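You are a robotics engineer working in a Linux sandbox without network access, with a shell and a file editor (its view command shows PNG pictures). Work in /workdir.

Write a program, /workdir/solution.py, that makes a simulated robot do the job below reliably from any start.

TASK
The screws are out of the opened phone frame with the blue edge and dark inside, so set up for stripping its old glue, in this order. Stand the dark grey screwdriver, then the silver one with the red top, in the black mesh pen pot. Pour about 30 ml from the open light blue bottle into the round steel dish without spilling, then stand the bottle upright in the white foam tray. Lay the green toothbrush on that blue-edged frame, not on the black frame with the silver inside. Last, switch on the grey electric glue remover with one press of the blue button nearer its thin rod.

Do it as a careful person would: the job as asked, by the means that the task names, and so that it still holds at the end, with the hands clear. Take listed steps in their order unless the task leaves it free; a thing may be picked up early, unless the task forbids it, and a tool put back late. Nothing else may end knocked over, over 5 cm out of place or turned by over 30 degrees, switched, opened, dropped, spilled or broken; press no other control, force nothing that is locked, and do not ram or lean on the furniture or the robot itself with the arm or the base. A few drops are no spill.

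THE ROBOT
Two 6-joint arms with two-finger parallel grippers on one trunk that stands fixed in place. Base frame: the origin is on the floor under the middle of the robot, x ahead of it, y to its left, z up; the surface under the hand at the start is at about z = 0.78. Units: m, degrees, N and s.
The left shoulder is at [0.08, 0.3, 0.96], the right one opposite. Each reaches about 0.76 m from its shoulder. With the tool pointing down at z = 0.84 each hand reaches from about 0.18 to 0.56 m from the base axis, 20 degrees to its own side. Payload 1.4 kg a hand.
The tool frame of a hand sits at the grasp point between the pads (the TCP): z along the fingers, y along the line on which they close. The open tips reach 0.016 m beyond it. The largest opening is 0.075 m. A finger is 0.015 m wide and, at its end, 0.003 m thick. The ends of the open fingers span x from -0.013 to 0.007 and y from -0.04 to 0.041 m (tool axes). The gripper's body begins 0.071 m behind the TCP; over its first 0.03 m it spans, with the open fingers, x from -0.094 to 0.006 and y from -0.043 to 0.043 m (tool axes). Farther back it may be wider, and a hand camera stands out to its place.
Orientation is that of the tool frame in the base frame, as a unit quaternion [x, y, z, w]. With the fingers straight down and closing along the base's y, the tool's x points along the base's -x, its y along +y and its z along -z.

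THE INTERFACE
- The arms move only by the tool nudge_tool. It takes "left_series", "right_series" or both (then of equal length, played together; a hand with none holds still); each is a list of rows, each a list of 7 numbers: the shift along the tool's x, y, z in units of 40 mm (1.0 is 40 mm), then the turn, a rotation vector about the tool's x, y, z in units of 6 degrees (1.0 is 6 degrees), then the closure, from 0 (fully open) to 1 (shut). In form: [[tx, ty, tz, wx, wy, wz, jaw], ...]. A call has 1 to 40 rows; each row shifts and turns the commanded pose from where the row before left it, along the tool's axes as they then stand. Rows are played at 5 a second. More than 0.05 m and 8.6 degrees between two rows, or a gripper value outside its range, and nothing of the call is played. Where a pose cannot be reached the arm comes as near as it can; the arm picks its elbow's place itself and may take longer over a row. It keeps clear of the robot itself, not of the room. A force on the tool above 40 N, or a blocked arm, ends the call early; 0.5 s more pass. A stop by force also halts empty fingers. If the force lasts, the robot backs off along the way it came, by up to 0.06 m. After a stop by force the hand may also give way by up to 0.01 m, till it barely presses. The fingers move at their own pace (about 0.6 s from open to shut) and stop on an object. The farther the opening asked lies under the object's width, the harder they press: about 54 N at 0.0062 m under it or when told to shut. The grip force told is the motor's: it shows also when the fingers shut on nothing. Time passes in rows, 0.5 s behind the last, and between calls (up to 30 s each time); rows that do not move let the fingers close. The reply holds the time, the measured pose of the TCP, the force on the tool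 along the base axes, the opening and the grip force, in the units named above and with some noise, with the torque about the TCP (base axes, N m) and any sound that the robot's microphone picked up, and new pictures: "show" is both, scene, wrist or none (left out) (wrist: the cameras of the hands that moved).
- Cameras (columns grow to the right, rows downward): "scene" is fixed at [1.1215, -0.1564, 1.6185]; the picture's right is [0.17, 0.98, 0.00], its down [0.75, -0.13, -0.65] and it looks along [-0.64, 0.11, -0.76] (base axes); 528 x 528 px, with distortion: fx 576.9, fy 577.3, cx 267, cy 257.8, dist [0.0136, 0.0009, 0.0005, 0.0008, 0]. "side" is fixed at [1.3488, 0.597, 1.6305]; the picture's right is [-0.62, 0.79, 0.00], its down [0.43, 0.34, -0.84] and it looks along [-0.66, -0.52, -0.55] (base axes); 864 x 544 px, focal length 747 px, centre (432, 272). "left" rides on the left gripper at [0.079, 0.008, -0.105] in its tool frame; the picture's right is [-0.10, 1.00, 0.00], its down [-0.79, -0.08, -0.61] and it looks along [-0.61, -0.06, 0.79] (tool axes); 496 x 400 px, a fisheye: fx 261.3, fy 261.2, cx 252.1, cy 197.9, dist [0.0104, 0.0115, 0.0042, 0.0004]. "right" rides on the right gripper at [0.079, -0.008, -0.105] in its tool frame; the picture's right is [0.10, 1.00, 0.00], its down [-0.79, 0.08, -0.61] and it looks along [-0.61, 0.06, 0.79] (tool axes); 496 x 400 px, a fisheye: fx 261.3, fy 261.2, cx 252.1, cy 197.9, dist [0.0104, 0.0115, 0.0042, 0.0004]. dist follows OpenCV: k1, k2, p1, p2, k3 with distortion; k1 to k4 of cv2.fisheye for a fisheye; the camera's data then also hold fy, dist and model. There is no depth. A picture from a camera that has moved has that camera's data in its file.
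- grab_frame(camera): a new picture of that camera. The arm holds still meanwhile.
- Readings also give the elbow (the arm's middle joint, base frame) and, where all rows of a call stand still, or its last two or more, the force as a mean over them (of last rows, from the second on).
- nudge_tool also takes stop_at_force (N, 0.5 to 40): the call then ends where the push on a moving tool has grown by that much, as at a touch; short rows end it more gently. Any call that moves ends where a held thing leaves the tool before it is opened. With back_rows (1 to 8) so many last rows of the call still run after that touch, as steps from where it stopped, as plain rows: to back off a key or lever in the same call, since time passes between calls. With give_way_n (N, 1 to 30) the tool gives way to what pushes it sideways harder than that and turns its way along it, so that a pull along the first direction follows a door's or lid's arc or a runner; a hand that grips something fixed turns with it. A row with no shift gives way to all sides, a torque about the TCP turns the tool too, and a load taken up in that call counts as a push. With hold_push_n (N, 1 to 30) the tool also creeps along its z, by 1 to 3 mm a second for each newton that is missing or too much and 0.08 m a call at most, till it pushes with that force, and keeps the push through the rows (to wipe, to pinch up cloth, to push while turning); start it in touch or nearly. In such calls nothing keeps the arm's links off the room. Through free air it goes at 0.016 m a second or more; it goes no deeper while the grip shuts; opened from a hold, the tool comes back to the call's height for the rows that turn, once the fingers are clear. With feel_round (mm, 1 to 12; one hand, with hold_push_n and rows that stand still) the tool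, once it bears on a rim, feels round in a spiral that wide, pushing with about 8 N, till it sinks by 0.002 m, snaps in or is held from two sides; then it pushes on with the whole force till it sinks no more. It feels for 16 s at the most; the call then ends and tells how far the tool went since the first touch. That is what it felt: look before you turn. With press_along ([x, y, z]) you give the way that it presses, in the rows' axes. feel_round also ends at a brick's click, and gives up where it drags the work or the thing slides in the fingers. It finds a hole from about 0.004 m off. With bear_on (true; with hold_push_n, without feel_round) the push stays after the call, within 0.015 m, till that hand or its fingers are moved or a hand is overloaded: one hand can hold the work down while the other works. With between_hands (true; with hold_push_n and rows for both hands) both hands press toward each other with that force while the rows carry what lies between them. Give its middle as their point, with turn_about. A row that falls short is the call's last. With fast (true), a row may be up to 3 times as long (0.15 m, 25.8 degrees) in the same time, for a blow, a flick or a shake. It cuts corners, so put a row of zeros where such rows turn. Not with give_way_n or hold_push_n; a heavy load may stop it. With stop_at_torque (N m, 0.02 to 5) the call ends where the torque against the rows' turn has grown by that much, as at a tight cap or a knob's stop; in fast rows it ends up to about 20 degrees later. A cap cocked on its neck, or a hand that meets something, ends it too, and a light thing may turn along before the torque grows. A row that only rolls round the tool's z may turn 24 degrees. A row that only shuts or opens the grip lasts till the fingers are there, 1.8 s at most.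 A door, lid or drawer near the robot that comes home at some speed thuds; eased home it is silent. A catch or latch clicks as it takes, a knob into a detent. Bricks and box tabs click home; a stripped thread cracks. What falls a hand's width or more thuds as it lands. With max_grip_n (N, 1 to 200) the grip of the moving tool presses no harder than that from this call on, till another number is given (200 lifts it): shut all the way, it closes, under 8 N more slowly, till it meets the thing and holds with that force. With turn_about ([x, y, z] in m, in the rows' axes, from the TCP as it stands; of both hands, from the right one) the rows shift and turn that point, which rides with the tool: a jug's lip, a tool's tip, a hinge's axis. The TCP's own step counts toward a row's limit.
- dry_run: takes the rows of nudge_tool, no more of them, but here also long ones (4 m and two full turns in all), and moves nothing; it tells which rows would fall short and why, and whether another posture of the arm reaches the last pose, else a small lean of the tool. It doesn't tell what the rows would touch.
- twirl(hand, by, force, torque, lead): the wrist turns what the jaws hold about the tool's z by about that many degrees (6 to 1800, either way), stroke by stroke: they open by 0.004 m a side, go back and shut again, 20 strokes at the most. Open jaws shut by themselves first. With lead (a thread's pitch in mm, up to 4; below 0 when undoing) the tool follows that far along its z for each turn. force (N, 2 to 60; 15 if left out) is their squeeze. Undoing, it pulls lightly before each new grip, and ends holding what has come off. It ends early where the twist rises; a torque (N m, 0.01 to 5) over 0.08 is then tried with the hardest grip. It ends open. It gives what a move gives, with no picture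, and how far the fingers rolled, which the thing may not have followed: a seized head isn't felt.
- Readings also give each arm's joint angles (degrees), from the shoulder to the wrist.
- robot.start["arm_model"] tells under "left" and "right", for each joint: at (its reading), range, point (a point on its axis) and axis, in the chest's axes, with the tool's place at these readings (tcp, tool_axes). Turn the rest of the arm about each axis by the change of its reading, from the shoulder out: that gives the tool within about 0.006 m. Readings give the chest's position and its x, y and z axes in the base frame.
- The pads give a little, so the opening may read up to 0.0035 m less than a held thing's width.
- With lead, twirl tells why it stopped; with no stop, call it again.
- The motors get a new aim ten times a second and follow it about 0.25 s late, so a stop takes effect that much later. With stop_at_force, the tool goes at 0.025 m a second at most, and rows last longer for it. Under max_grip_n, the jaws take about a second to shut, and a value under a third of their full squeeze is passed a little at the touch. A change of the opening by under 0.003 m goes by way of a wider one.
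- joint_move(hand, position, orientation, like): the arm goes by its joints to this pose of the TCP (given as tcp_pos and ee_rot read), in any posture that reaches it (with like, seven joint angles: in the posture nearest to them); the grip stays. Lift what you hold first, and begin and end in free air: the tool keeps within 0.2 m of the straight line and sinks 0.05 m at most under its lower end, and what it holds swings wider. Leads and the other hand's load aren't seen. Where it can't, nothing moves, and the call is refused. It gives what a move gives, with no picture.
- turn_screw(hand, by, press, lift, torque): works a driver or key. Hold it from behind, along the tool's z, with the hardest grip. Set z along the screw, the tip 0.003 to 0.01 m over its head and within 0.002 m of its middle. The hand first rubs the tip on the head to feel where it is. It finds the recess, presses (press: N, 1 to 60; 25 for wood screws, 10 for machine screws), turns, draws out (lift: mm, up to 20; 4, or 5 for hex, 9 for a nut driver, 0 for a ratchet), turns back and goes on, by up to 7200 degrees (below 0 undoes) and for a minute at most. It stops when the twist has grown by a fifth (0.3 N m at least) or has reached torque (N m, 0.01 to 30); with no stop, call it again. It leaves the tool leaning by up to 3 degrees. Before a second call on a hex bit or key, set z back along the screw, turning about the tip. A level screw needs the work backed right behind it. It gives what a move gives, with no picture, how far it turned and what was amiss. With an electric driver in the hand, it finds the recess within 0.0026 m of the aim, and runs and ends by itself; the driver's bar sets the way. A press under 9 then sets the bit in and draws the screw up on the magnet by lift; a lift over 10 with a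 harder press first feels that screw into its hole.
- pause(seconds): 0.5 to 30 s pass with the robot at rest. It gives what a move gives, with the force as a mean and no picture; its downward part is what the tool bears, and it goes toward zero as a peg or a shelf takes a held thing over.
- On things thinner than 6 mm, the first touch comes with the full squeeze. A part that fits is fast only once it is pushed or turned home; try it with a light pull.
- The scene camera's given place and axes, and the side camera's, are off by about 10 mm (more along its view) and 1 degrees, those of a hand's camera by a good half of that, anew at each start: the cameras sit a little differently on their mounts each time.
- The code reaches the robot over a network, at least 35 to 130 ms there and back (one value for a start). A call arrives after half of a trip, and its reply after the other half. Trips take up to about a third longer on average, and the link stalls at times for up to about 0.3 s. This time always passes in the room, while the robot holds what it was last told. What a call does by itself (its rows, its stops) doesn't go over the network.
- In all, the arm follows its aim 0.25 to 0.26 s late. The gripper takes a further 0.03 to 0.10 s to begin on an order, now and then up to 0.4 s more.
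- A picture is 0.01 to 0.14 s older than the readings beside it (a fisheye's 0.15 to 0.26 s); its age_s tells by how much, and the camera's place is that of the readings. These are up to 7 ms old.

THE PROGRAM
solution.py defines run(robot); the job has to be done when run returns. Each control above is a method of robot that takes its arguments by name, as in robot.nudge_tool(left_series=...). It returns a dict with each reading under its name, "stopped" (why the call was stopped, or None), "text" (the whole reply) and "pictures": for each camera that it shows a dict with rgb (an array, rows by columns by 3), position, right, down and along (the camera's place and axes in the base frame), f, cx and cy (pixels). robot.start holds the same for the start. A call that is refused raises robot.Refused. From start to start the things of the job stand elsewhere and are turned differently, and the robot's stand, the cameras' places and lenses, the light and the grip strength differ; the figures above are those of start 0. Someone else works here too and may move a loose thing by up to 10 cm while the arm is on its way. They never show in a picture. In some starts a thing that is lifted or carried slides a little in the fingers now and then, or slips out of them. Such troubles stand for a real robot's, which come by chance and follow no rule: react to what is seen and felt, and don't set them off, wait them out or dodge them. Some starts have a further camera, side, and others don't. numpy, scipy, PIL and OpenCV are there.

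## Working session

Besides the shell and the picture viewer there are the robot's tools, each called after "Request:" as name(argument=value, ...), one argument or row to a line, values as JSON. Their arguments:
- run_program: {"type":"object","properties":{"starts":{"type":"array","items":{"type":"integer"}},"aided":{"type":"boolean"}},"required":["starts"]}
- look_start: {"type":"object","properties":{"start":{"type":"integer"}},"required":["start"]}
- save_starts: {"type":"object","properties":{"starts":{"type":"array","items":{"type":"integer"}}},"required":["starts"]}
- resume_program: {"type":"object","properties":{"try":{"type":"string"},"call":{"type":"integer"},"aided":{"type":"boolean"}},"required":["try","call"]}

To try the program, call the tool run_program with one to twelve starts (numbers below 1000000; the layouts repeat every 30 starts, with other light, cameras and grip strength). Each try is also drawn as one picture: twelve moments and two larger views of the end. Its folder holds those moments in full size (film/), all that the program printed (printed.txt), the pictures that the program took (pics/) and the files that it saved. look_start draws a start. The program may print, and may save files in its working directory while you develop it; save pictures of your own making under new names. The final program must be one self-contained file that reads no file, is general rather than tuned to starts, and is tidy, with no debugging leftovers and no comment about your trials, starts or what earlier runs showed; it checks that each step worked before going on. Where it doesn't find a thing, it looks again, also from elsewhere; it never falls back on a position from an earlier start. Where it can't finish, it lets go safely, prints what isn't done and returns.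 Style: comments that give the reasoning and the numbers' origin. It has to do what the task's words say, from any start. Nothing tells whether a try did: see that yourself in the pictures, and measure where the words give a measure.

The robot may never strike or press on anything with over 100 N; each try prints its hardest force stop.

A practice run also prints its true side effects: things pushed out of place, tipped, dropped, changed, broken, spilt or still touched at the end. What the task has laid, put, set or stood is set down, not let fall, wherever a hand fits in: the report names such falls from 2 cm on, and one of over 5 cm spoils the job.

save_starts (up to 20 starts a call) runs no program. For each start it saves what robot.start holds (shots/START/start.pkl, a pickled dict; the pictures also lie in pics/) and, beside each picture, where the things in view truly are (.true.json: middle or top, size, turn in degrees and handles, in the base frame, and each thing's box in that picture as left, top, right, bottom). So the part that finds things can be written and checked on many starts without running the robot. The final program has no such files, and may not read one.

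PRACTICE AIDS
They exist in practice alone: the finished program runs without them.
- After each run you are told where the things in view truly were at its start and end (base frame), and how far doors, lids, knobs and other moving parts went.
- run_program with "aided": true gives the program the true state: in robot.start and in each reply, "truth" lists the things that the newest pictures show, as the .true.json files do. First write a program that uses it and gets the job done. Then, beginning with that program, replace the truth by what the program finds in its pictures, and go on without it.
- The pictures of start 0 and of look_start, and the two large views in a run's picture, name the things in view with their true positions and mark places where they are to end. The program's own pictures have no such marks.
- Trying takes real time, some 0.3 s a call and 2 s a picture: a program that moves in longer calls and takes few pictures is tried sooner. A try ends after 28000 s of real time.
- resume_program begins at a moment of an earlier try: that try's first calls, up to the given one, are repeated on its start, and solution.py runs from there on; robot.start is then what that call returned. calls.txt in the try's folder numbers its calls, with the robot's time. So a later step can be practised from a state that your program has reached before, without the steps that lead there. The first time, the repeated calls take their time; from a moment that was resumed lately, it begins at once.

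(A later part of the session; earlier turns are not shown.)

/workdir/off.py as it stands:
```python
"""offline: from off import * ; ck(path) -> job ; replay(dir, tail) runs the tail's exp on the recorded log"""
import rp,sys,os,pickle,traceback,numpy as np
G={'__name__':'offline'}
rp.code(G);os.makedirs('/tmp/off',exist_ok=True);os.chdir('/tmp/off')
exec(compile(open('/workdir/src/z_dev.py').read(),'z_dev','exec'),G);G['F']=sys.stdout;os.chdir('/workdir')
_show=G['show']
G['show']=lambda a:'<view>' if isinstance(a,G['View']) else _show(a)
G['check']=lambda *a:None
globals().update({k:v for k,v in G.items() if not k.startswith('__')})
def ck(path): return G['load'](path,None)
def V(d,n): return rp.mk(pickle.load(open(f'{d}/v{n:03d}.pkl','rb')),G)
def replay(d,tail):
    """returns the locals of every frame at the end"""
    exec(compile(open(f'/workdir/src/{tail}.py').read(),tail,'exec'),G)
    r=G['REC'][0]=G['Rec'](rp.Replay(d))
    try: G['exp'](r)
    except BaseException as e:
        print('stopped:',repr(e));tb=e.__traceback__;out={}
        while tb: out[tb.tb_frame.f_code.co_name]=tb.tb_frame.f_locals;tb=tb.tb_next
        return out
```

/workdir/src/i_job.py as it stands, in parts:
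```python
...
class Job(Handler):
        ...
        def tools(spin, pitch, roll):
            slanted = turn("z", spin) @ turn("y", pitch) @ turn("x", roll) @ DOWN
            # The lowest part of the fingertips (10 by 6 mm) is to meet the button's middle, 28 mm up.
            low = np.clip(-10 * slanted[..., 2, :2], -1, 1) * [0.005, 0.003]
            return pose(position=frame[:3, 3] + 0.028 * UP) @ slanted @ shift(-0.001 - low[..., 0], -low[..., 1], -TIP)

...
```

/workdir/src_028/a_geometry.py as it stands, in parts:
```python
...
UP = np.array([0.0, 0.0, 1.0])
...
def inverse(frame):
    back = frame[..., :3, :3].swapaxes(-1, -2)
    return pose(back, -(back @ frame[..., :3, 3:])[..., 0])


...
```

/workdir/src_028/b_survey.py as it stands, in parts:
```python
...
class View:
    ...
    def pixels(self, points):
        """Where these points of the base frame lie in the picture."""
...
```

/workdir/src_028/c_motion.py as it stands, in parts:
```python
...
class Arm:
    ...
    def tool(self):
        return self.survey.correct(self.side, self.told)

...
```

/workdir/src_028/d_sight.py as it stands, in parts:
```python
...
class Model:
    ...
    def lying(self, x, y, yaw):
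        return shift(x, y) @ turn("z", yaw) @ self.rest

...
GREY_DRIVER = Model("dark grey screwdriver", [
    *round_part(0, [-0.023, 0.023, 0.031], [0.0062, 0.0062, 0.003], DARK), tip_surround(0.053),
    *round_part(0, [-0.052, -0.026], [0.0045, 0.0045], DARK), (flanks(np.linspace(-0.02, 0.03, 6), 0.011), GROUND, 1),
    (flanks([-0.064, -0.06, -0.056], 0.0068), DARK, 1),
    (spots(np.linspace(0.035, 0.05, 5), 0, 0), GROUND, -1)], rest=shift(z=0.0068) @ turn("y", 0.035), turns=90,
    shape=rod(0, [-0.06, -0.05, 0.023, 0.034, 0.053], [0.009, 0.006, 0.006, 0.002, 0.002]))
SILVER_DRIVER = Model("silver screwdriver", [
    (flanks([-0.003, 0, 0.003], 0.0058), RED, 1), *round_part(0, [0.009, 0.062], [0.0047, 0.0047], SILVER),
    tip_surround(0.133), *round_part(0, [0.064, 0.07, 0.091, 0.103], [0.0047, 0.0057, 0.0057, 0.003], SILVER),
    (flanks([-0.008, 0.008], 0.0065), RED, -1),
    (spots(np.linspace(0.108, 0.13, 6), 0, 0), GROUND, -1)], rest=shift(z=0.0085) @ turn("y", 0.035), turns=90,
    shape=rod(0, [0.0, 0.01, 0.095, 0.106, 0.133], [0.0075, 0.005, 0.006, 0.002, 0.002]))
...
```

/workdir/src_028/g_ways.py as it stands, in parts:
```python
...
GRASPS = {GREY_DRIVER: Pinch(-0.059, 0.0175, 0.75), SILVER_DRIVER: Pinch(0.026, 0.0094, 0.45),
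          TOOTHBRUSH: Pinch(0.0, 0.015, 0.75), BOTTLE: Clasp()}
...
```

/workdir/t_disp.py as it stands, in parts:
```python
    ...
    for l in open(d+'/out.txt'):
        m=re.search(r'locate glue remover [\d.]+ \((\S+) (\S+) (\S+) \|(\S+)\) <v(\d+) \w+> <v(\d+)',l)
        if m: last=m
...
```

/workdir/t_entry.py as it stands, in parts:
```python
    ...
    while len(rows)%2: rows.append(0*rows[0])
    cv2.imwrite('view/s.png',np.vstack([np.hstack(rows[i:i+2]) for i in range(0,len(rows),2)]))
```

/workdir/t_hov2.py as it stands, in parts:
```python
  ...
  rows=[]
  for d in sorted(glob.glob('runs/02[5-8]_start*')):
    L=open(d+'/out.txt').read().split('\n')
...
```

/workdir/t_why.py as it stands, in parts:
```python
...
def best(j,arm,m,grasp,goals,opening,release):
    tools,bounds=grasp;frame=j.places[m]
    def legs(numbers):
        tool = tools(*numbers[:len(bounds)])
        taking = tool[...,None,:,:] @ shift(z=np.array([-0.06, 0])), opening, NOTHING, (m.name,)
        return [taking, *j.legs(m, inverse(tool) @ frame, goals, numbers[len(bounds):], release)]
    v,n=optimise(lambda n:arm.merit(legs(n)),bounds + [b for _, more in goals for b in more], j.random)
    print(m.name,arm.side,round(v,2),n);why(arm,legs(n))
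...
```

```bash
cd /workdir && sed -n 178,270p src/d_sight.py; grep -n 'hold silver\|hold dark' runs/027_start15/out.txt runs/028_start3[0156]/out.txt runs/028_start4[1234]/out.txt | cut -c1-150; awk '/== checkpoint 3/,/== checkpoint 4/' runs/027_start15/out.txt | cut -c1-170 | grep -n 'held\|put\|SETB\|hold\|way\|plan\|truth'
```

```text
        return tones

    def pixels(self, points):
        return ((points - self.grid[0, 0]) / self.CELL)[..., 1::-1]

    def detail(self, points):
        return np.ones(points.shape[:-1])


def round_part(axis, places, radii, shade, stout=1.0):
    """The two patches of a round part: its colour inside its outline, and not just outside."""
    inside, outside = lathe(axis, places, radii)
    return [(inside, shade, 1), (outside * [1, 1, 1, stout], shade, -1)]


def tip_surround(x):
    """Bare ground on both sides of a screwdriver's bit, which ends at x, and beyond it."""
    return (np.vstack([spots(x - np.array([0, 0.006, 0.012, 0.018]), [-0.005, 0.005], 0.004),
                       spots(x + np.array([0.004, 0.007]), 0, 0)]) * [1, 1, 0, 1], GROUND, 1)


# All sizes are measured in close pictures of the things. The screwdrivers' x runs toward the tip,
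# and their wide caps tilt them by 2 degrees.
GREY_DRIVER = Model("dark grey screwdriver", [
    *round_part(0, [-0.023, 0.023, 0.031], [0.0062, 0.0062, 0.003], DARK), tip_surround(0.053),
    *round_part(0, [-0.052, -0.026], [0.0045, 0.0045], DARK), (flanks(np.linspace(-0.02, 0.03, 6), 0.011), GROUND, 1),
    (flanks([-0.064, -0.06, -0.056], 0.0068), DARK, 1),
    (spots(np.linspace(0.035, 0.05, 5), 0, 0), GROUND, -1)], rest=shift(z=0.0068) @ turn("y", 0.035), turns=90,
    shape=rod(0, [-0.06, -0.05, 0.023, 0.034, 0.053], [0.009, 0.006, 0.006, 0.002, 0.002]))
SILVER_DRIVER = Model("silver screwdriver", [
    (flanks([-0.003, 0, 0.003], 0.0058), RED, 1), *round_part(0, [0.009, 0.062], [0.0047, 0.0047], SILVER),
    tip_surround(0.133), *round_part(0, [0.064, 0.07, 0.091, 0.103], [0.0047, 0.0057, 0.0057, 0.003], SILVER),
    (flanks([-0.008, 0.008], 0.0065), RED, -1),
    (spots(np.linspace(0.108, 0.13, 6), 0, 0), GROUND, -1)], rest=shift(z=0.0085) @ turn("y", 0.035), turns=90,
    shape=rod(0, [0.0, 0.01, 0.095, 0.106, 0.133], [0.0075, 0.005, 0.006, 0.002, 0.002]))
# The toothbrush is 11 mm thick one way and 15 mm the other, and may lie either way.
TOOTHBRUSH = Model("green toothbrush", [
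    *round_part(0, [-0.029, 0.0, 0.025], [0.0055, 0.006, 0.0045], GREEN, 1.25),
    *round_part(0, [-0.074, -0.033], [0.0055, 0.0055], DARK, 1.2),
    (lathe(0, [-0.09, -0.078], [0.004, 0.0055])[0], GREEN, 1),
    (spots(np.linspace(0.03, 0.05, 5), 0, 0), GREEN, 1)], rest=shift(z=0.006), turns=90,
    shape=rod(0, [-0.09, 0.09], [0.008, 0.008]))
POT = Model("pen pot", [
    (ring([0.015, 0.036], 0.003), DARK, 1), (skirt(ring([0.0425, 0.046], 0.098)), DARK, -1),
    (ring(0.039, 0.096, count=48), DARK, 1), (ring([0.0425, 0.045], 0.099), DARK, -1),
    (skirt(ring(0.05, 0.098)), GROUND, 1)], tube=(0.04, 0.098, 0.003))
# The bottle's label covers one side from 62 mm up. Its neck is black inside. Seen from steeply
# above, its sides mirror the bench.
BOTTLE = Model("light blue bottle", [
    (np.stack(combinations(0.0, 0.0, np.linspace(0.008, 0.048, 9), [-0.0145, 0.0145]), 1), LIGHT_BLUE, 1),
    (lathe(2, [0.01, 0.088], [0.0183, 0.0183])[1], LIGHT_BLUE, -1), (ring(0.01, 0.016, count=8), LIGHT_BLUE, 1),
    (ring([0.003, 0.007], 0.118, count=12), LIGHT_BLUE + BLACK, 1), (opposite(ring(0.012, 0.122)), LIGHT_BLUE + BLACK, -1),
    (opposite(ring(0.022, 0.0)), LIGHT_BLUE, -1)], 0.028, axis=2, spills=True, slants=(0.7, 0.85),
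    shape=rod(2, [0.012, 0.09, 0.108, 0.116], [0.019, 0.019, 0.011, 0.011]), tube=(0.019, 0.123, 0.019))
DISH = Model("steel dish", [
    (ring([0.008, 0.02], 0.015), SILVER, 1), (ring([0.039, 0.043], 0.025), STEEL, 1),
    (skirt(ring(0.047, 0.025)), STEEL, -1), (skirt(ring([0.049, 0.055], 0.025)), GROUND, 1)], 0.028,
    tube=(0.046, 0.025, 0.046))
TRAY = Model("white foam tray", [
    *((spots(xs, [-0.025, 0, 0.025], 0.005), WHITE, 1) for xs in ([-0.04, 0, 0.04], [-0.072, -0.06], [0.06, 0.072])),
    (border(0.087, 0.043, 0.014), SILVER, 1), (skirt(border(0.092, 0.048, 0.014)), SILVER, -1),
    (skirt(border(0.097, 0.053, 0.014)), GROUND, 1)], turns=60)
FRAME = Model("blue-edged phone frame", [
    (spots(np.linspace(-0.035, 0.034, 6), [-0.02, 0, 0.02], 0.005), DARK, 1),
    (spots(np.linspace(-0.06, 0.06, 13), [-0.0305, 0.0305], 0.007), SILVER, 1),
    (spots(0.041, np.linspace(-0.024, 0.024, 9), 0.006), SILVER, 1),
    (spots([-0.056, -0.05, 0.049, 0.053], [-0.015, 0, 0.015], 0.005), DARK, 1),
    (border(0.085, 0.042, 0.008), GROUND, 1)], turns=90)
# Its origin lies under the power button; the rod points along x and the other button is 42 mm back.
REMOVER = Model("glue remover", [
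    (ring(0.0035, 0.028, count=12), BLUE, 1), (ring(0.0035, 0.028, -0.042, 12), BLUE, 1),
    (np.vstack([ring(radius, 0.028, x, 8) for x in (0, -0.042) for radius in (0.008, 0.011)]), BLUE, -1),
    (spots([-0.072, -0.066, -0.06, -0.054], [-0.006, 0, 0.006], 0.026), STEEL, 1),
    (spots([0.035, 0.045, 0.055], [-0.006, 0.006], 0.014), GROUND, 1),
    (spots(np.linspace(0.025, 0.08, 12), 0, 0.014), GROUND, -1)], 0.028, turns=72)
THINGS = [GREY_DRIVER, SILVER_DRIVER, TOOTHBRUSH, POT, BOTTLE, DISH, TRAY, FRAME, REMOVER]


def face(radii, x):
    """Rings on a screwdriver's end."""
    return ring(radii, x, count=16)[:, [2, 0, 1, 3]]


# The same things as they look in their places. In the pot, the caps' faces show: the grey driver's
# is light with a dark edge, and the silver one's is red. Both have a dark cross in the middle.
POTTED = {
    GREY_DRIVER: Model(GREY_DRIVER.name, [
        (face([0.004, 0.005], -0.066), CAP, 1), (face(0.009, -0.065), CAP, -1),
        (spots(np.linspace(-0.045, 0.02, 12), 0, 0), DARK, 1)]),
    SILVER_DRIVER: Model(SILVER_DRIVER.name, [
        (face([0.0045, 0.006], -0.004), CRIMSON, 1), (face(0.0105, -0.001), CRIMSON, -1)])}
LAID_BRUSH = Model(TOOTHBRUSH.name, [TOOTHBRUSH.patches[k] for k in (0, 1, 2, 4, 5)], rest=shift(z=0.017), turns=90)
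STOOD_BOTTLE = Model(BOTTLE.name, BOTTLE.patches, 0.028, shift(z=0.004), axis=2, slants=BOTTLE.slants)
runs/027_start15/out.txt:13:  62   57  407 hold dark grey screwdriver 0.0170 <v007 right> (-57.2 -0.0 24.9 |180)
runs/027_start15/out.txt:16:  64   59  424 hold dark grey screwdriver 0.0170 <v008 right> (-57.2 -0.0 24.9 |180)
runs/027_start15/out.txt:27:  74   63  491 hold dark grey screwdriver 0.0170 <v014 right> (-57.2 -0.0 24.9 |180)
runs/027_start15/out.txt:49: 113   76  624 hold silver screwdriver 0.0082 <v027 right> (-49.1 0.0 23.2 |0)
runs/027_start15/out.txt:54: 118   77  643 hold silver screwdriver 0.0082 <v028 right> (-49.1 0.0 23.2 |0)
runs/027_start15/out.txt:66: 147   82  720 hold silver screwdriver 0.0078 <v034 right> (22.8 0.0 -2.5 |-180)
runs/027_start15/out.txt:71: 151   83  744 hold silver screwdriver 0.0078 <v035 right> (22.8 0.0 -2.5 |-180)
runs/027_start15/out.txt:104: 213  105  983 hold silver screwdriver 0.0083 <v059 right> (-29.5 0.0 -3.1 |-0)
runs/027_start15/out.txt:108: 215  106  999 hold silver screwdriver 0.0083 <v060 right> (-29.5 0.0 -3.1 |-0)
runs/028_start30/out.txt:13:  62   57  314 hold dark grey screwdriver 0.0172 <v007 left> (58.1 -0.0 -9.0 |-0)
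runs/028_start30/out.txt:17:  65   59  331 hold dark grey screwdriver 0.0172 <v008 left> (58.1 -0.0 -9.0 |-0)
runs/028_start30/out.txt:36: 111   77  462 hold silver screwdriver 0.0084 <v025 left> (-27.3 0.0 6.6 |-0)
runs/028_start30/out.txt:40: 114   82  492 hold silver screwdriver 0.0084 <v026 left> (-27.3 0.0 6.6 |-0)
runs/028_start31/out.txt:13:  59   56  304 hold dark grey screwdriver 0.0171 <v007 left> (55.6 0.0 -8.4 |0)
runs/028_start31/out.txt:17:  62   58  320 hold dark grey screwdriver 0.0171 <v008 left> (55.6 0.0 -8.4 |0)
runs/028_start31/out.txt:35: 106   73  422 hold silver screwdriver 0.0085 <v023 left> (-27.0 0.0 5.7 |-0)
runs/028_start31/out.txt:39: 109   78  454 hold silver screwdriver 0.0085 <v024 left> (-27.0 0.0 5.7 |-0)
runs/028_start35/out.txt:16:  69   59  346 hold dark grey screwdriver 0.0125 <v009 left> (-6.0 0.0 13.9 |-0)
runs/028_start35/out.txt:26:  80   62  384 hold dark grey screwdriver 0.0125 <v012 left> (-6.0 0.0 13.9 |-0)
runs/028_start35/out.txt:50: 132   74  509 hold dark grey screwdriver 0.0175 <v024 left> (56.1 -0.0 14.5 |-0)
runs/028_start35/out.txt:54: 134   75  523 hold dark grey screwdriver 0.0175 <v025 left> (56.1 -0.0 14.5 |-0)
runs/028_start35/out.txt:75: 175   89  644 hold silver screwdriver 0.0084 <v043 left> (-28.0 0.0 7.4 |-0)
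runs/028_start35/out.txt:79: 178   91  662 hold silver screwdriver 0.0084 <v044 left> (-28.0 0.0 7.4 |-0)
runs/028_start36/out.txt:13:  59   57  320 hold dark grey screwdriver 0.0172 <v007 left> (56.0 0.0 -8.3 |-0)
runs/028_start36/out.txt:17:  61   59  333 hold dark grey screwdriver 0.0172 <v008 left> (56.0 0.0 -8.3 |-0)
runs/028_start36/out.txt:35:  96   75  429 hold silver screwdriver 0.0083 <v023 left> (-27.8 0.0 7.1 |-0)
runs/028_start36/out.txt:39:  99   80  457 hold silver screwdriver 0.0083 <v024 left> (-27.8 0.0 7.1 |-0)
runs/028_start41/out.txt:13:  61   58  325 hold dark grey screwdriver 0.0171 <v007 left> (59.0 -0.0 -7.9 |-0)
runs/028_start41/out.txt:16:  64   60  342 hold dark grey screwdriver 0.0171 <v008 left> (59.0 -0.0 -7.9 |-0)
runs/028_start41/out.txt:35: 103   76  439 hold silver screwdriver 0.0084 <v023 left> (-27.0 0.0 9.3 |-0)
runs/028_start41/out.txt:39: 106   81  465 hold silver screwdriver 0.0084 <v024 left> (-27.0 0.0 9.3 |-0)
runs/028_start42/out.txt:15:  64   59  331 hold dark grey screwdriver 0.0125 <v007 left> (-4.4 0.0 14.3 |-0)
runs/028_start42/out.txt:20:  69   60  344 hold dark grey screwdriver 0.0125 <v008 left> (-4.4 0.0 14.3 |-0)
runs/028_start42/out.txt:31:  94   64  396 hold dark grey screwdriver 0.0173 <v014 left> (55.5 -0.0 16.6 |-0)
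runs/028_start42/out.txt:35:  96   65  410 hold dark grey screwdriver 0.0173 <v015 left> (55.5 -0.0 16.6 |-0)
runs/028_start42/out.txt:54: 131   81  527 hold silver screwdriver 0.0085 <v030 left> (-26.9 0.0 8.7 |-0)
runs/028_start42/out.txt:58: 133   86  550 hold silver screwdriver 0.0085 <v031 left> (-26.9 0.0 8.7 |-0)
runs/028_start43/out.txt:16:  75   61  366 hold dark grey screwdriver 0.0169 <v011 left> (56.8 -0.0 -8.4 |-0)
runs/028_start43/out.txt:20:  77   62  378 hold dark grey screwdriver 0.0169 <v012 left> (56.8 -0.0 -8.4 |-0)
runs/028_start43/out.txt:38: 113   75  469 hold silver screwdriver 0.0083 <v027 left> (-28.3 0.0 4.8 |-0)
runs/028_start43/out.txt:42: 116   80  499 hold silver screwdriver 0.0083 <v028 left> (-28.3 0.0 4.8 |-0)
runs/028_start44/out.txt:15:  63   59  314 hold dark grey screwdriver 0.0126 <v007 left> (-7.3 0.0 9.9 |-0)
runs/028_start44/out.txt:19:  68   60  325 hold dark grey screwdriver 0.0126 <v008 left> (-7.3 0.0 9.9 |-0)
runs/028_start44/out.txt:31:  92   65  373 hold dark grey screwdriver 0.0170 <v014 left> (54.9 -0.0 23.4 |-0)
runs/028_start44/out.txt:35:  95   65  384 hold dark grey screwdriver 0.0170 <v015 left> (54.9 -0.0 23.4 |-0)
runs/028_start44/out.txt:45: 107   69  435 hold dark grey screwdriver 0.0170 <v021 left> (54.9 -0.0 23.4 |-0)
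runs/028_start44/out.txt:63: 147   82  548 hold silver screwdriver 0.0085 <v034 left> (-27.5 0.0 5.7 |-0)
runs/028_start44/out.txt:67: 150   84  565 hold silver screwdriver 0.0085 <v035 left> (-27.5 0.0 5.7 |-0)
4:  96   69  575 plan silver screwdriver left -11.0000 [ 0.323  0.349  0.053  2.965  0.376 -3.118  0.023  0.013]
5:  96   72  579 plan silver screwdriver right 0.2605 [ 0.057  0.219  0.978 -0.675  0.279  3.132  0.014  0.018]
6:  98   73  586 plan silver screwdriver left -10.3108 [57.712 -0.272  0.78  -0.296  0.292  2.4    0.01  -0.01 ]
7:  98   75  588 plan silver screwdriver right 0.5530 [91.282 -0.408  1.    -0.616  0.2    2.861  0.023 -0.015]
11:   [truth] silver precision screwdriver [0.528, -0.158, 0.786] -> [0.528, -0.162, 0.786] 166.0 16 call 110
13:   [held] 112 err [ 7. -1. -2.] tilt 15 0.8 w 0.0082
14:   [held] 113 err [ 7. -2. -2.] tilt 15 0.9 w 0.0082
15: 113   76  624 hold silver screwdriver 0.0082 <v027 right> (-49.1 0.0 23.2 |0)
16: 113   76  625 way silver screwdriver right 1.0389 [0.424]
17:   [held] 114 err [ 2.  4. -1.] tilt 16 1.6 w 0.0082
19:   [held] 118 err [ 2.  4. -1.] tilt 15 2.2 w 0.0082
20: 118   77  643 hold silver screwdriver 0.0082 <v028 right> (-49.1 0.0 23.2 |0)
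21:   [held] 122 err [ 3.  4. -2.] tilt 15 2.1 w 0.0082
22: 122   77  651 put silver screwdriver 0.0012 0.0082 <v029 right>
24: 132   79  688 plan silver screwdriver left -10.8757 [ 0.614 -0.295  0.711 -2.583  0.328 -1.177  0.02   0.019]
25: 132   81  690 plan silver screwdriver right 0.5549 [ 0.214  0.446  0.197 -1.016  0.2    3.142  0.017  0.019]
30:   [held] 146 err [-2. -4.  1.] tilt 18 2.1 w 0.0078
31:   [held] 147 err [-2. -4.  1.] tilt 18 2.1 w 0.0078
32: 147   82  720 hold silver screwdriver 0.0078 <v034 right> (22.8 0.0 -2.5 |-180)
33: 147   83  721 way silver screwdriver right 0.5830 [-0.804  0.208  3.05   0.02  -0.018]
34:   [held] 148 err [23.  4. 26.] tilt 117 69.3 w 0.0078
35:   [held] 149 err [22.  4. 25.] tilt 117 77.2 w 0.0078
36:   [held] 151 err [23.  4. 25.] tilt 118 78.0 w 0.0078
37: 151   83  744 hold silver screwdriver 0.0078 <v035 right> (22.8 0.0 -2.5 |-180)
39:   [truth] grey precision screwdriver [0.294, -0.277, 0.832] -> [0.29, -0.26, 0.829] 133.0 62 call 154
40:   [truth] pen pot [0.296, -0.272, 0.829] -> [0.294, -0.265, 0.829] -22.0 0 call 154
41:   [held] 154 err [25.  6. 26.] tilt 118 78.2 w 0.0078
42:   [truth] grey precision screwdriver [0.29, -0.26, 0.829] -> [0.29, -0.254, 0.829] 133.0 61 call 155
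43:   [truth] pen pot [0.294, -0.265, 0.829] -> [0.295, -0.258, 0.829] -21.0 0 call 155
44:   [held] 159 err [25.  5. 26.] tilt 118 77.8 w 0.0078
45: 159   83  760 put silver screwdriver 0.0011 0.0078 <v039 right>
47:   [held] 162 err [  6. -51. 110.] tilt 159 77.8 w 0.0209
49:   [truth] silver precision screwdriver [0.376, -0.316, 0.786] -> [0.389, -0.321, 0.786] -113.0 37 call 163
53: 170   87  793 SETBACK the silver screwdriver is not to be seen at the pen pot
61: 194  100  921 plan silver screwdriver left -11.0000 [ 0.464 -0.239  0.979 -1.104  0.343 -2.027  0.025  0.021]
62: 194  102  923 plan silver screwdriver right 0.6112 [ 0.325 -0.45   0.824  2.381  0.228  2.035  0.015 -0.02 ]
68:   [held] 212 err [4. 1. 2.] tilt 29 1.5 w 0.0083
69:   [held] 213 err [4. 1. 2.] tilt 29 1.5 w 0.0083
70: 213  105  983 hold silver screwdriver 0.0083 <v059 right> (-29.5 0.0 -3.1 |-0)
71: 213  106  985 way silver screwdriver right 0.5950 [ 2.351  0.206  2.063  0.012 -0.021]
72:   [held] 214 err [3. 3. 1.] tilt 89 78.1 w 0.0083
73:   [held] 215 err [3. 3. 1.] tilt 89 78.1 w 0.0083
74: 215  106  999 hold silver screwdriver 0.0083 <v060 right> (-29.5 0.0 -3.1 |-0)
76:   [held] 220 err [2. 4. 1.] tilt 89 78.0 w 0.0083
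77: 220  106 1011 put silver screwdriver 0.0007 0.0083 <v064 right>
79:   [held] 223 err [4. 9. 6.] tilt 87 78.1 w 0.0214
80:   [truth] silver precision screwdriver [0.304, -0.234, 0.845] -> [0.298, -0.244, 0.838] -25.0 114 call 224
```

```bash
cd /workdir && cat > t_sw.py <<'E'
from off import *
L=[('027_start15',33),('027_start15',34),('027_start15',35),('027_start15',59),('027_start15',60),('028_start30',25),('028_start30',26),('028_start43',28),('028_start30',7),('028_start30',8),('027_start15',7),('027_start15',8),('028_start44',14),('028_start44',15),('028_start42',15),('028_start35',25)]
ims=[]
for d,n in L:
    im=V('runs/'+d,n).lens['rgb'][0:330,130:370,::-1].copy();im=cv2.resize(im,None,fx=1.05,fy=1.05);cv2.putText(im,d[-7:]+' %d'%n,(2,14),0,.5,(0,255,0));ims.append(im)
cv2.imwrite('view/s.png',np.vstack([np.hstack(ims[i:i+8]) for i in (0,8)]))
E
python3 t_sw.py
```

```text
(no output)
```

View /workdir/view/s.png

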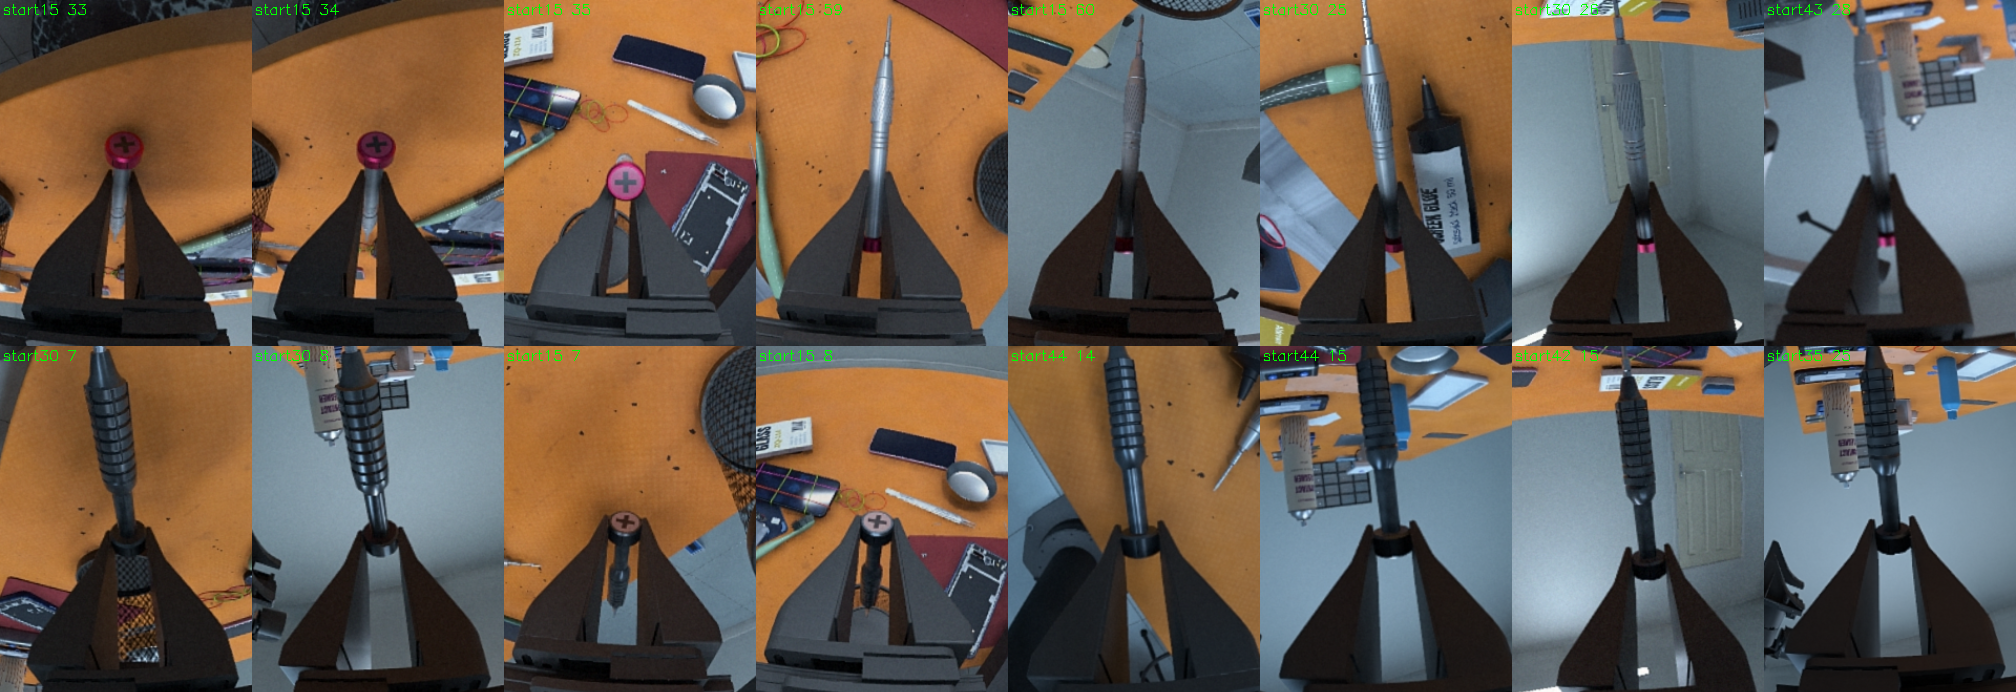

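```bash
cd /workdir && grep -n 'class View' -A95 src/b_survey.py | sed -n 1,125p; grep -n 'def mk' -A10 rp.py; grep -n 'def likeness' -B22 -A12 src/*.py | cut -d- -f3- | head -60
```

```text
39:class View:
40-    """One picture with its lens and its pose. The survey keeps `frame` corrected."""
41-
42-    def __init__(self, camera, picture, tool=None, opening=0.0):
43-        self.camera, self.lens = camera, picture
44-        self.told = from_axes([picture[k] for k in ("right", "down", "along")], picture["position"])
45-        self.frame = self.told
46-        self.told_tool = self.tool = tool     # the hand's pose, for a hand camera
47-        self.wobble = np.zeros(6)             # what the arm's error model leaves unexplained
48-        self.usable = self._usable(opening)
49-        # Cameras differ in gain and colour cast, so each picture is balanced on the orange bench.
50-        smooth = cv2.GaussianBlur(picture["rgb"].astype(np.float32), (0, 0), 0.6)
51-        red, green, blue = np.moveaxis(smooth, -1, 0)
52-        warm = (red > 70) & (green > 0.45 * red) & (green < 0.82 * red) & (blue < 0.7 * green)
53-        gain = ORANGE / np.median(smooth[warm], 0) if warm.sum() > 500 else 1
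54-        self.smooth = (smooth * gain).astype(np.float32)
55-        red, green, blue = np.moveaxis(np.log(self.smooth + 4), -1, 0)
56-        # Brightness and hue apart, so that shade changes only the first; then where the room is seen.
57-        self.tones = np.dstack([(red + green + blue) / 3, red - green, blue - green, self.usable])
58-
59-    def shows(self, shade):
60-        """1 where the picture has this colour."""
61-        return (likeness(self.tones, shade) > 0.5) * self.tones[..., 3]
62-
63-    @property
64-    def eye(self):
65-        return self.frame[:3, 3]
66-
67-    def pixels(self, points):
68-        """Where these points of the base frame lie in the picture."""
69-        frame = self.frame.astype(points.dtype)
70-        x, y, z = np.moveaxis((points - frame[:3, 3]) @ frame[:3, :3], -1, 0)
71-        k = [float(value) for value in self.lens.get("dist", np.zeros(5))]
72-        if self.lens.get("model") == "fisheye":
73-            r = np.sqrt(x * x + y * y) + 1e-9
74-            angle = np.arctan2(r, z)
75-            a2 = angle * angle
76-            scale = angle * (1 + a2 * (k[0] + a2 * (k[1] + a2 * (k[2] + a2 * k[3])))) / r
77-            u, v = x * scale, y * scale
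78-        else:
79-            x, y = x / np.maximum(z, 0.01), y / np.maximum(z, 0.01)
80-            r2 = x * x + y * y
81-            scale = 1 + r2 * (k[0] + r2 * (k[1] + r2 * k[4]))
82-            u = x * scale + 2 * k[2] * x * y + k[3] * (r2 + 2 * x * x)
83-            v = y * scale + 2 * k[3] * x * y + k[2] * (r2 + 2 * y * y)
84-        return np.stack([self.lens["f"] * u + self.lens["cx"],
85-                         self.lens.get("fy", self.lens["f"]) * v + self.lens["cy"]], -1)
86-
87-    def detail(self, points):
88-        """How much this view counts at a point: its pixels per square millimetre of bench."""
89-        line = self.eye - points
90-        return 1e-6 * self.lens["f"] ** 2 * (0.3 + 0.7 * abs(unit(line)[..., 2])) / (line ** 2).sum(-1)
91-
92-    def sample(self, image, points):
93-        """The values of a picture-sized array at these points; zero outside the picture."""
94-        where = self.pixels(points).astype(np.float32)
95-        where = where.reshape(-1, where.shape[-2], 2)
96-        values = np.concatenate([cv2.remap(image, where[i:i + 30000], None, cv2.INTER_LINEAR)
97-                                 for i in range(0, len(where), 30000)])   # OpenCV's size limit
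98-        return values.reshape(points.shape[:-1] + image.shape[2:])
99-
100-    def hide(self, shape):
101-        """Leave out of all fits what lies behind these balls (rows of x, y, z and radius)."""
102-        lines = shape[:, :3] - self.eye
103-        far = np.linalg.norm(lines, axis=1)
104-        ahead = lines @ self.frame[:3, 2] > 0.3 * far
105-        shown = np.ones(self.usable.shape, np.float32)
106-        for centre, radius in zip(self.pixels(shape[ahead, :3]), self.lens["f"] * shape[ahead, 3] / far[ahead]):
107-            cv2.circle(shown, tuple(int(k) for k in centre), int(1.2 * radius) + 3, 0, -1)
108-        self.tones[..., 3] *= shown
109-        return self
110-
111-    def _usable(self, opening):
112-        """1 where the picture shows the room, 0 on its own hand and in the fisheye's dark corners."""
113-        height, width = self.lens["rgb"].shape[:2]
114-        usable = np.ones((height, width), np.float32)
115-        if self.tool is not None:
116-            parts = [finger_points(opening, sign) for sign in (-1, 1)]
117-            outlines = [self.pixels(apply(self.tool, part)) for part in parts]
118-            base = np.vstack(outlines)[:, 1].max() - 0.12 * height   # the body fills the rest below
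119-            for outline in outlines:
120-                cv2.fillConvexPoly(usable, cv2.convexHull(outline.astype(np.int32)), 0)
121-            usable[int(base):] = 0
122-            rows, columns = np.indices(usable.shape)
123-            usable[np.hypot(columns - width / 2, rows - height / 2) > 0.57 * width] = 0
124-            # The camera sits up to some 8 mm off its nominal place, which is about 18 px on the fingers.
125-            usable = cv2.erode(usable, cv2.getStructuringElement(cv2.MORPH_ELLIPSE, (37, 37)))
126-        return usable
127-
128-
129-def plan_grid(xs, ys, z):
130-    return np.stack(np.broadcast_arrays(xs[:, None], ys[None, :], z), -1)
131-
132-
133-class Survey:
134-    """Bundle adjustment of all pictures, with the arms' errors among the unknowns.
26:def mk(t,g):
27-    cam,lens,tt,tool,frame,us=t;v=g['View'](cam,lens,tt,0.075);v.tool,v.frame=tool,frame;return v
28-def close(d,g): return [(n,mk(t,g)) for n,t in pickle.load(open(d+'/close.pkl','rb'))]


# ---------------------------------------------------------------------------
# Pictures, and the self-calibration that makes all cameras and both arms agree
# ---------------------------------------------------------------------------

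ORANGE = np.array([190.0, 126.0, 66.0])   # the bench's colour, to which all pictures are balanced


def colour(darkest, lightest, red, blue):
    """A range of colours: of brightness, and of log(red / green) and log(blue / green)."""
    low, high = np.array([np.log([darkest + 4, lightest + 4]), red, blue], np.float32).T
    return [((low + high) / 2, (high - low) / 2)]


src/b_survey.py:16:def likeness(tones, ranges):
    """1 well inside one of these ranges of colours, 0.5 on its border and 0 far outside."""
    away = [np.square(np.square((tones[..., :3] - middle) / half)).sum(-1) for middle, half in ranges]
    return 1 / (1 + np.square(np.min(away, 0)))


# Read off balanced pictures, in which grey looks a little blue.
BARE = colour(35, 330, (0.28, 0.53), (-0.88, -0.38))
GROUND = BARE + colour(35, 130, (0.52, 0.95), (-0.1, 0.36))   # the bench or its dark red work mat
DARK = colour(4, 125, (-0.48, 0.27), (-0.32, 0.45))
BLACK = colour(-2, 62, (-2.0, 0.4), (-0.4, 1.6))
STEEL = colour(50, 450, (-0.42, 0.26), (-0.32, 0.40))
SILVER = colour(75, 450, (-0.38, 0.18), (-0.22, 0.38))
```

```bash
cd /workdir && cat > t_sw2.py <<'E'
from off import *
import glob,re,pickle
M={'dark':GREY_DRIVER,'silver':SILVER_DRIVER}
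def entries(pat):
    for d in sorted(glob.glob(pat)):
        L=[l for l in open(d+'/out.txt') if '[held]' not in l and ' near ' not in l and '[truth]' not in l]
        for i,l in enumerate(L):
            if ' hold ' in l and 'screwdriver' in l and ' there? ' in L[i+1]:
                m=M[l.split()[4]];p=re.search(r'\((\S+) (\S+) (\S+) \|(\S+)\)',l);p=np.array(p.groups(),float)
                g=GRASPS[m];best=None
                for t in np.linspace(-.7,.8,301):
                    for f in (0,1):
                        fr=m.lying(0,0,0);h=inverse(g.tools(fr,np.array(t),np.array(f)))@fr
                        e=np.linalg.norm(h[:3,3]*1000-p[:3])
                        if best is None or e<best[0]: best=(e,h,t,f)
                tl=[re.search(r'plan .* (\w+) (\S+) \[(.*)\]',x) for x in L[:i] if ' plan ' in x][-2:]
                t=max(tl,key=lambda x:float(x[2]))[3].split()
                fr=m.lying(0,0,0);h=inverse(g.tools(fr,np.array(float(t[1])),np.array(float(t[2]))))@fr
                h[:3,3]=p[:3]/1000
                yield d,l.split()[4],h,[int(k) for k in re.findall(r'<v(\d+)',L[i+1])],float(l.split()[-6 if 0 else 7 if 'dark' in l else 6])
C=list(entries('runs/02[5-8]_start*'));pickle.dump(C,open('view/swcases.pkl','wb'));print(len(C))
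rows=[]
for d,m,h,ks,w in C[-32:]+[c for c in C if '027_start15' in c[0]]:
    vs=[V(d,k) for k in ks];tcp=vs[0].tool[:3,3]-.035*UP;ims=[]
    for v in vs[1:]:
        c=v.pixels(tcp[None])[0];ims.append(cv2.resize(cv2.getRectSubPix(v.lens['rgb'],(70,100),(float(c[0]),float(c[1]))),(140,200),interpolation=cv2.INTER_CUBIC))
    while len(ims)<2: ims.append(0*ims[-1])
    im=np.hstack(ims)[...,::-1].copy();cv2.putText(im,d[-7:]+' '+m,(2,12),0,.45,(0,255,0));rows.append(im)
rows=rows[-36:]
cv2.imwrite('view/s.png',np.vstack([np.hstack(rows[i:i+6]) for i in range(0,len(rows),6)]))
E
python3 t_sw2.py
```

```text
49Traceback (most recent call last):
  File "/workdir/t_sw2.py", line 30, in <module>
    cv2.imwrite('view/s.png',np.vstack([np.hstack(rows[i:i+6]) for i in range(0,len(rows),6)]))
                             ~~~~~~~~~^^^^^^^^^^^^^^^^^^^^^^^^^^^^^^^^^^^^^^^^^^^^^^^^^^^^^^^^
    return _nx.concatenate(arrs, 0, dtype=dtype, casting=casting)
           ~~~~~~~~~~~~~~~^^^^^^^^^^^^^^^^^^^^^^^^^^^^^^^^^^^^^^^
ValueError: all the input array dimensions except for the concatenation axis must match exactly, but along dimension 1, the array at index 0 has size 1680 and the array at index 5 has size 1400
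```

View /workdir/view/s.png

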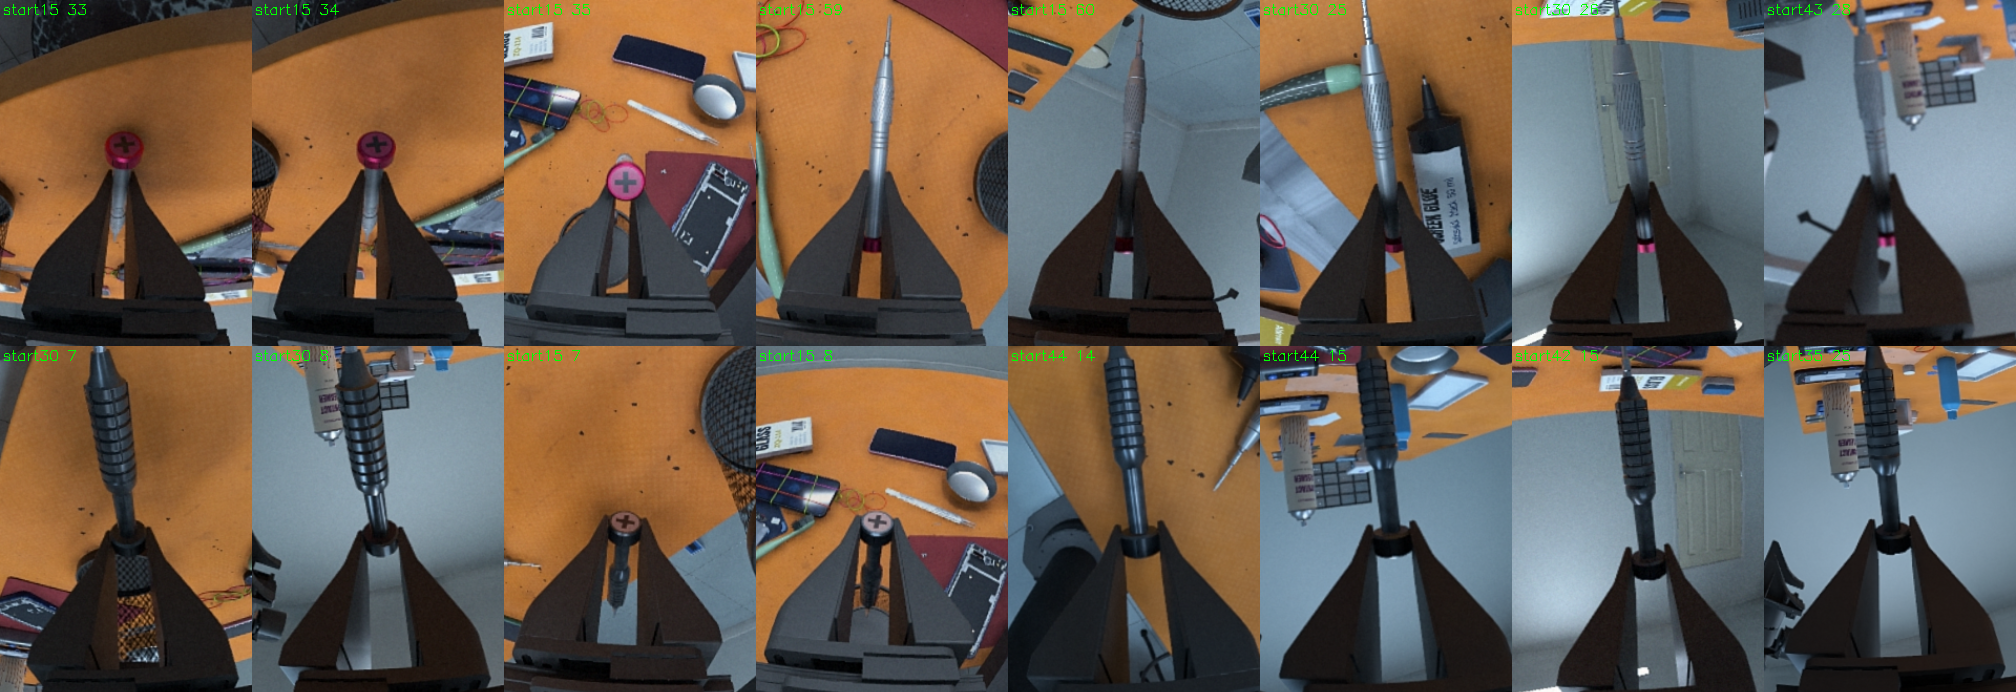

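```bash
cd /workdir && sed -i 's/^rows=rows\[-36:\]/rows=rows[-30:]/' t_sw2.py && python3 t_sw2.py
```

```text
49
```

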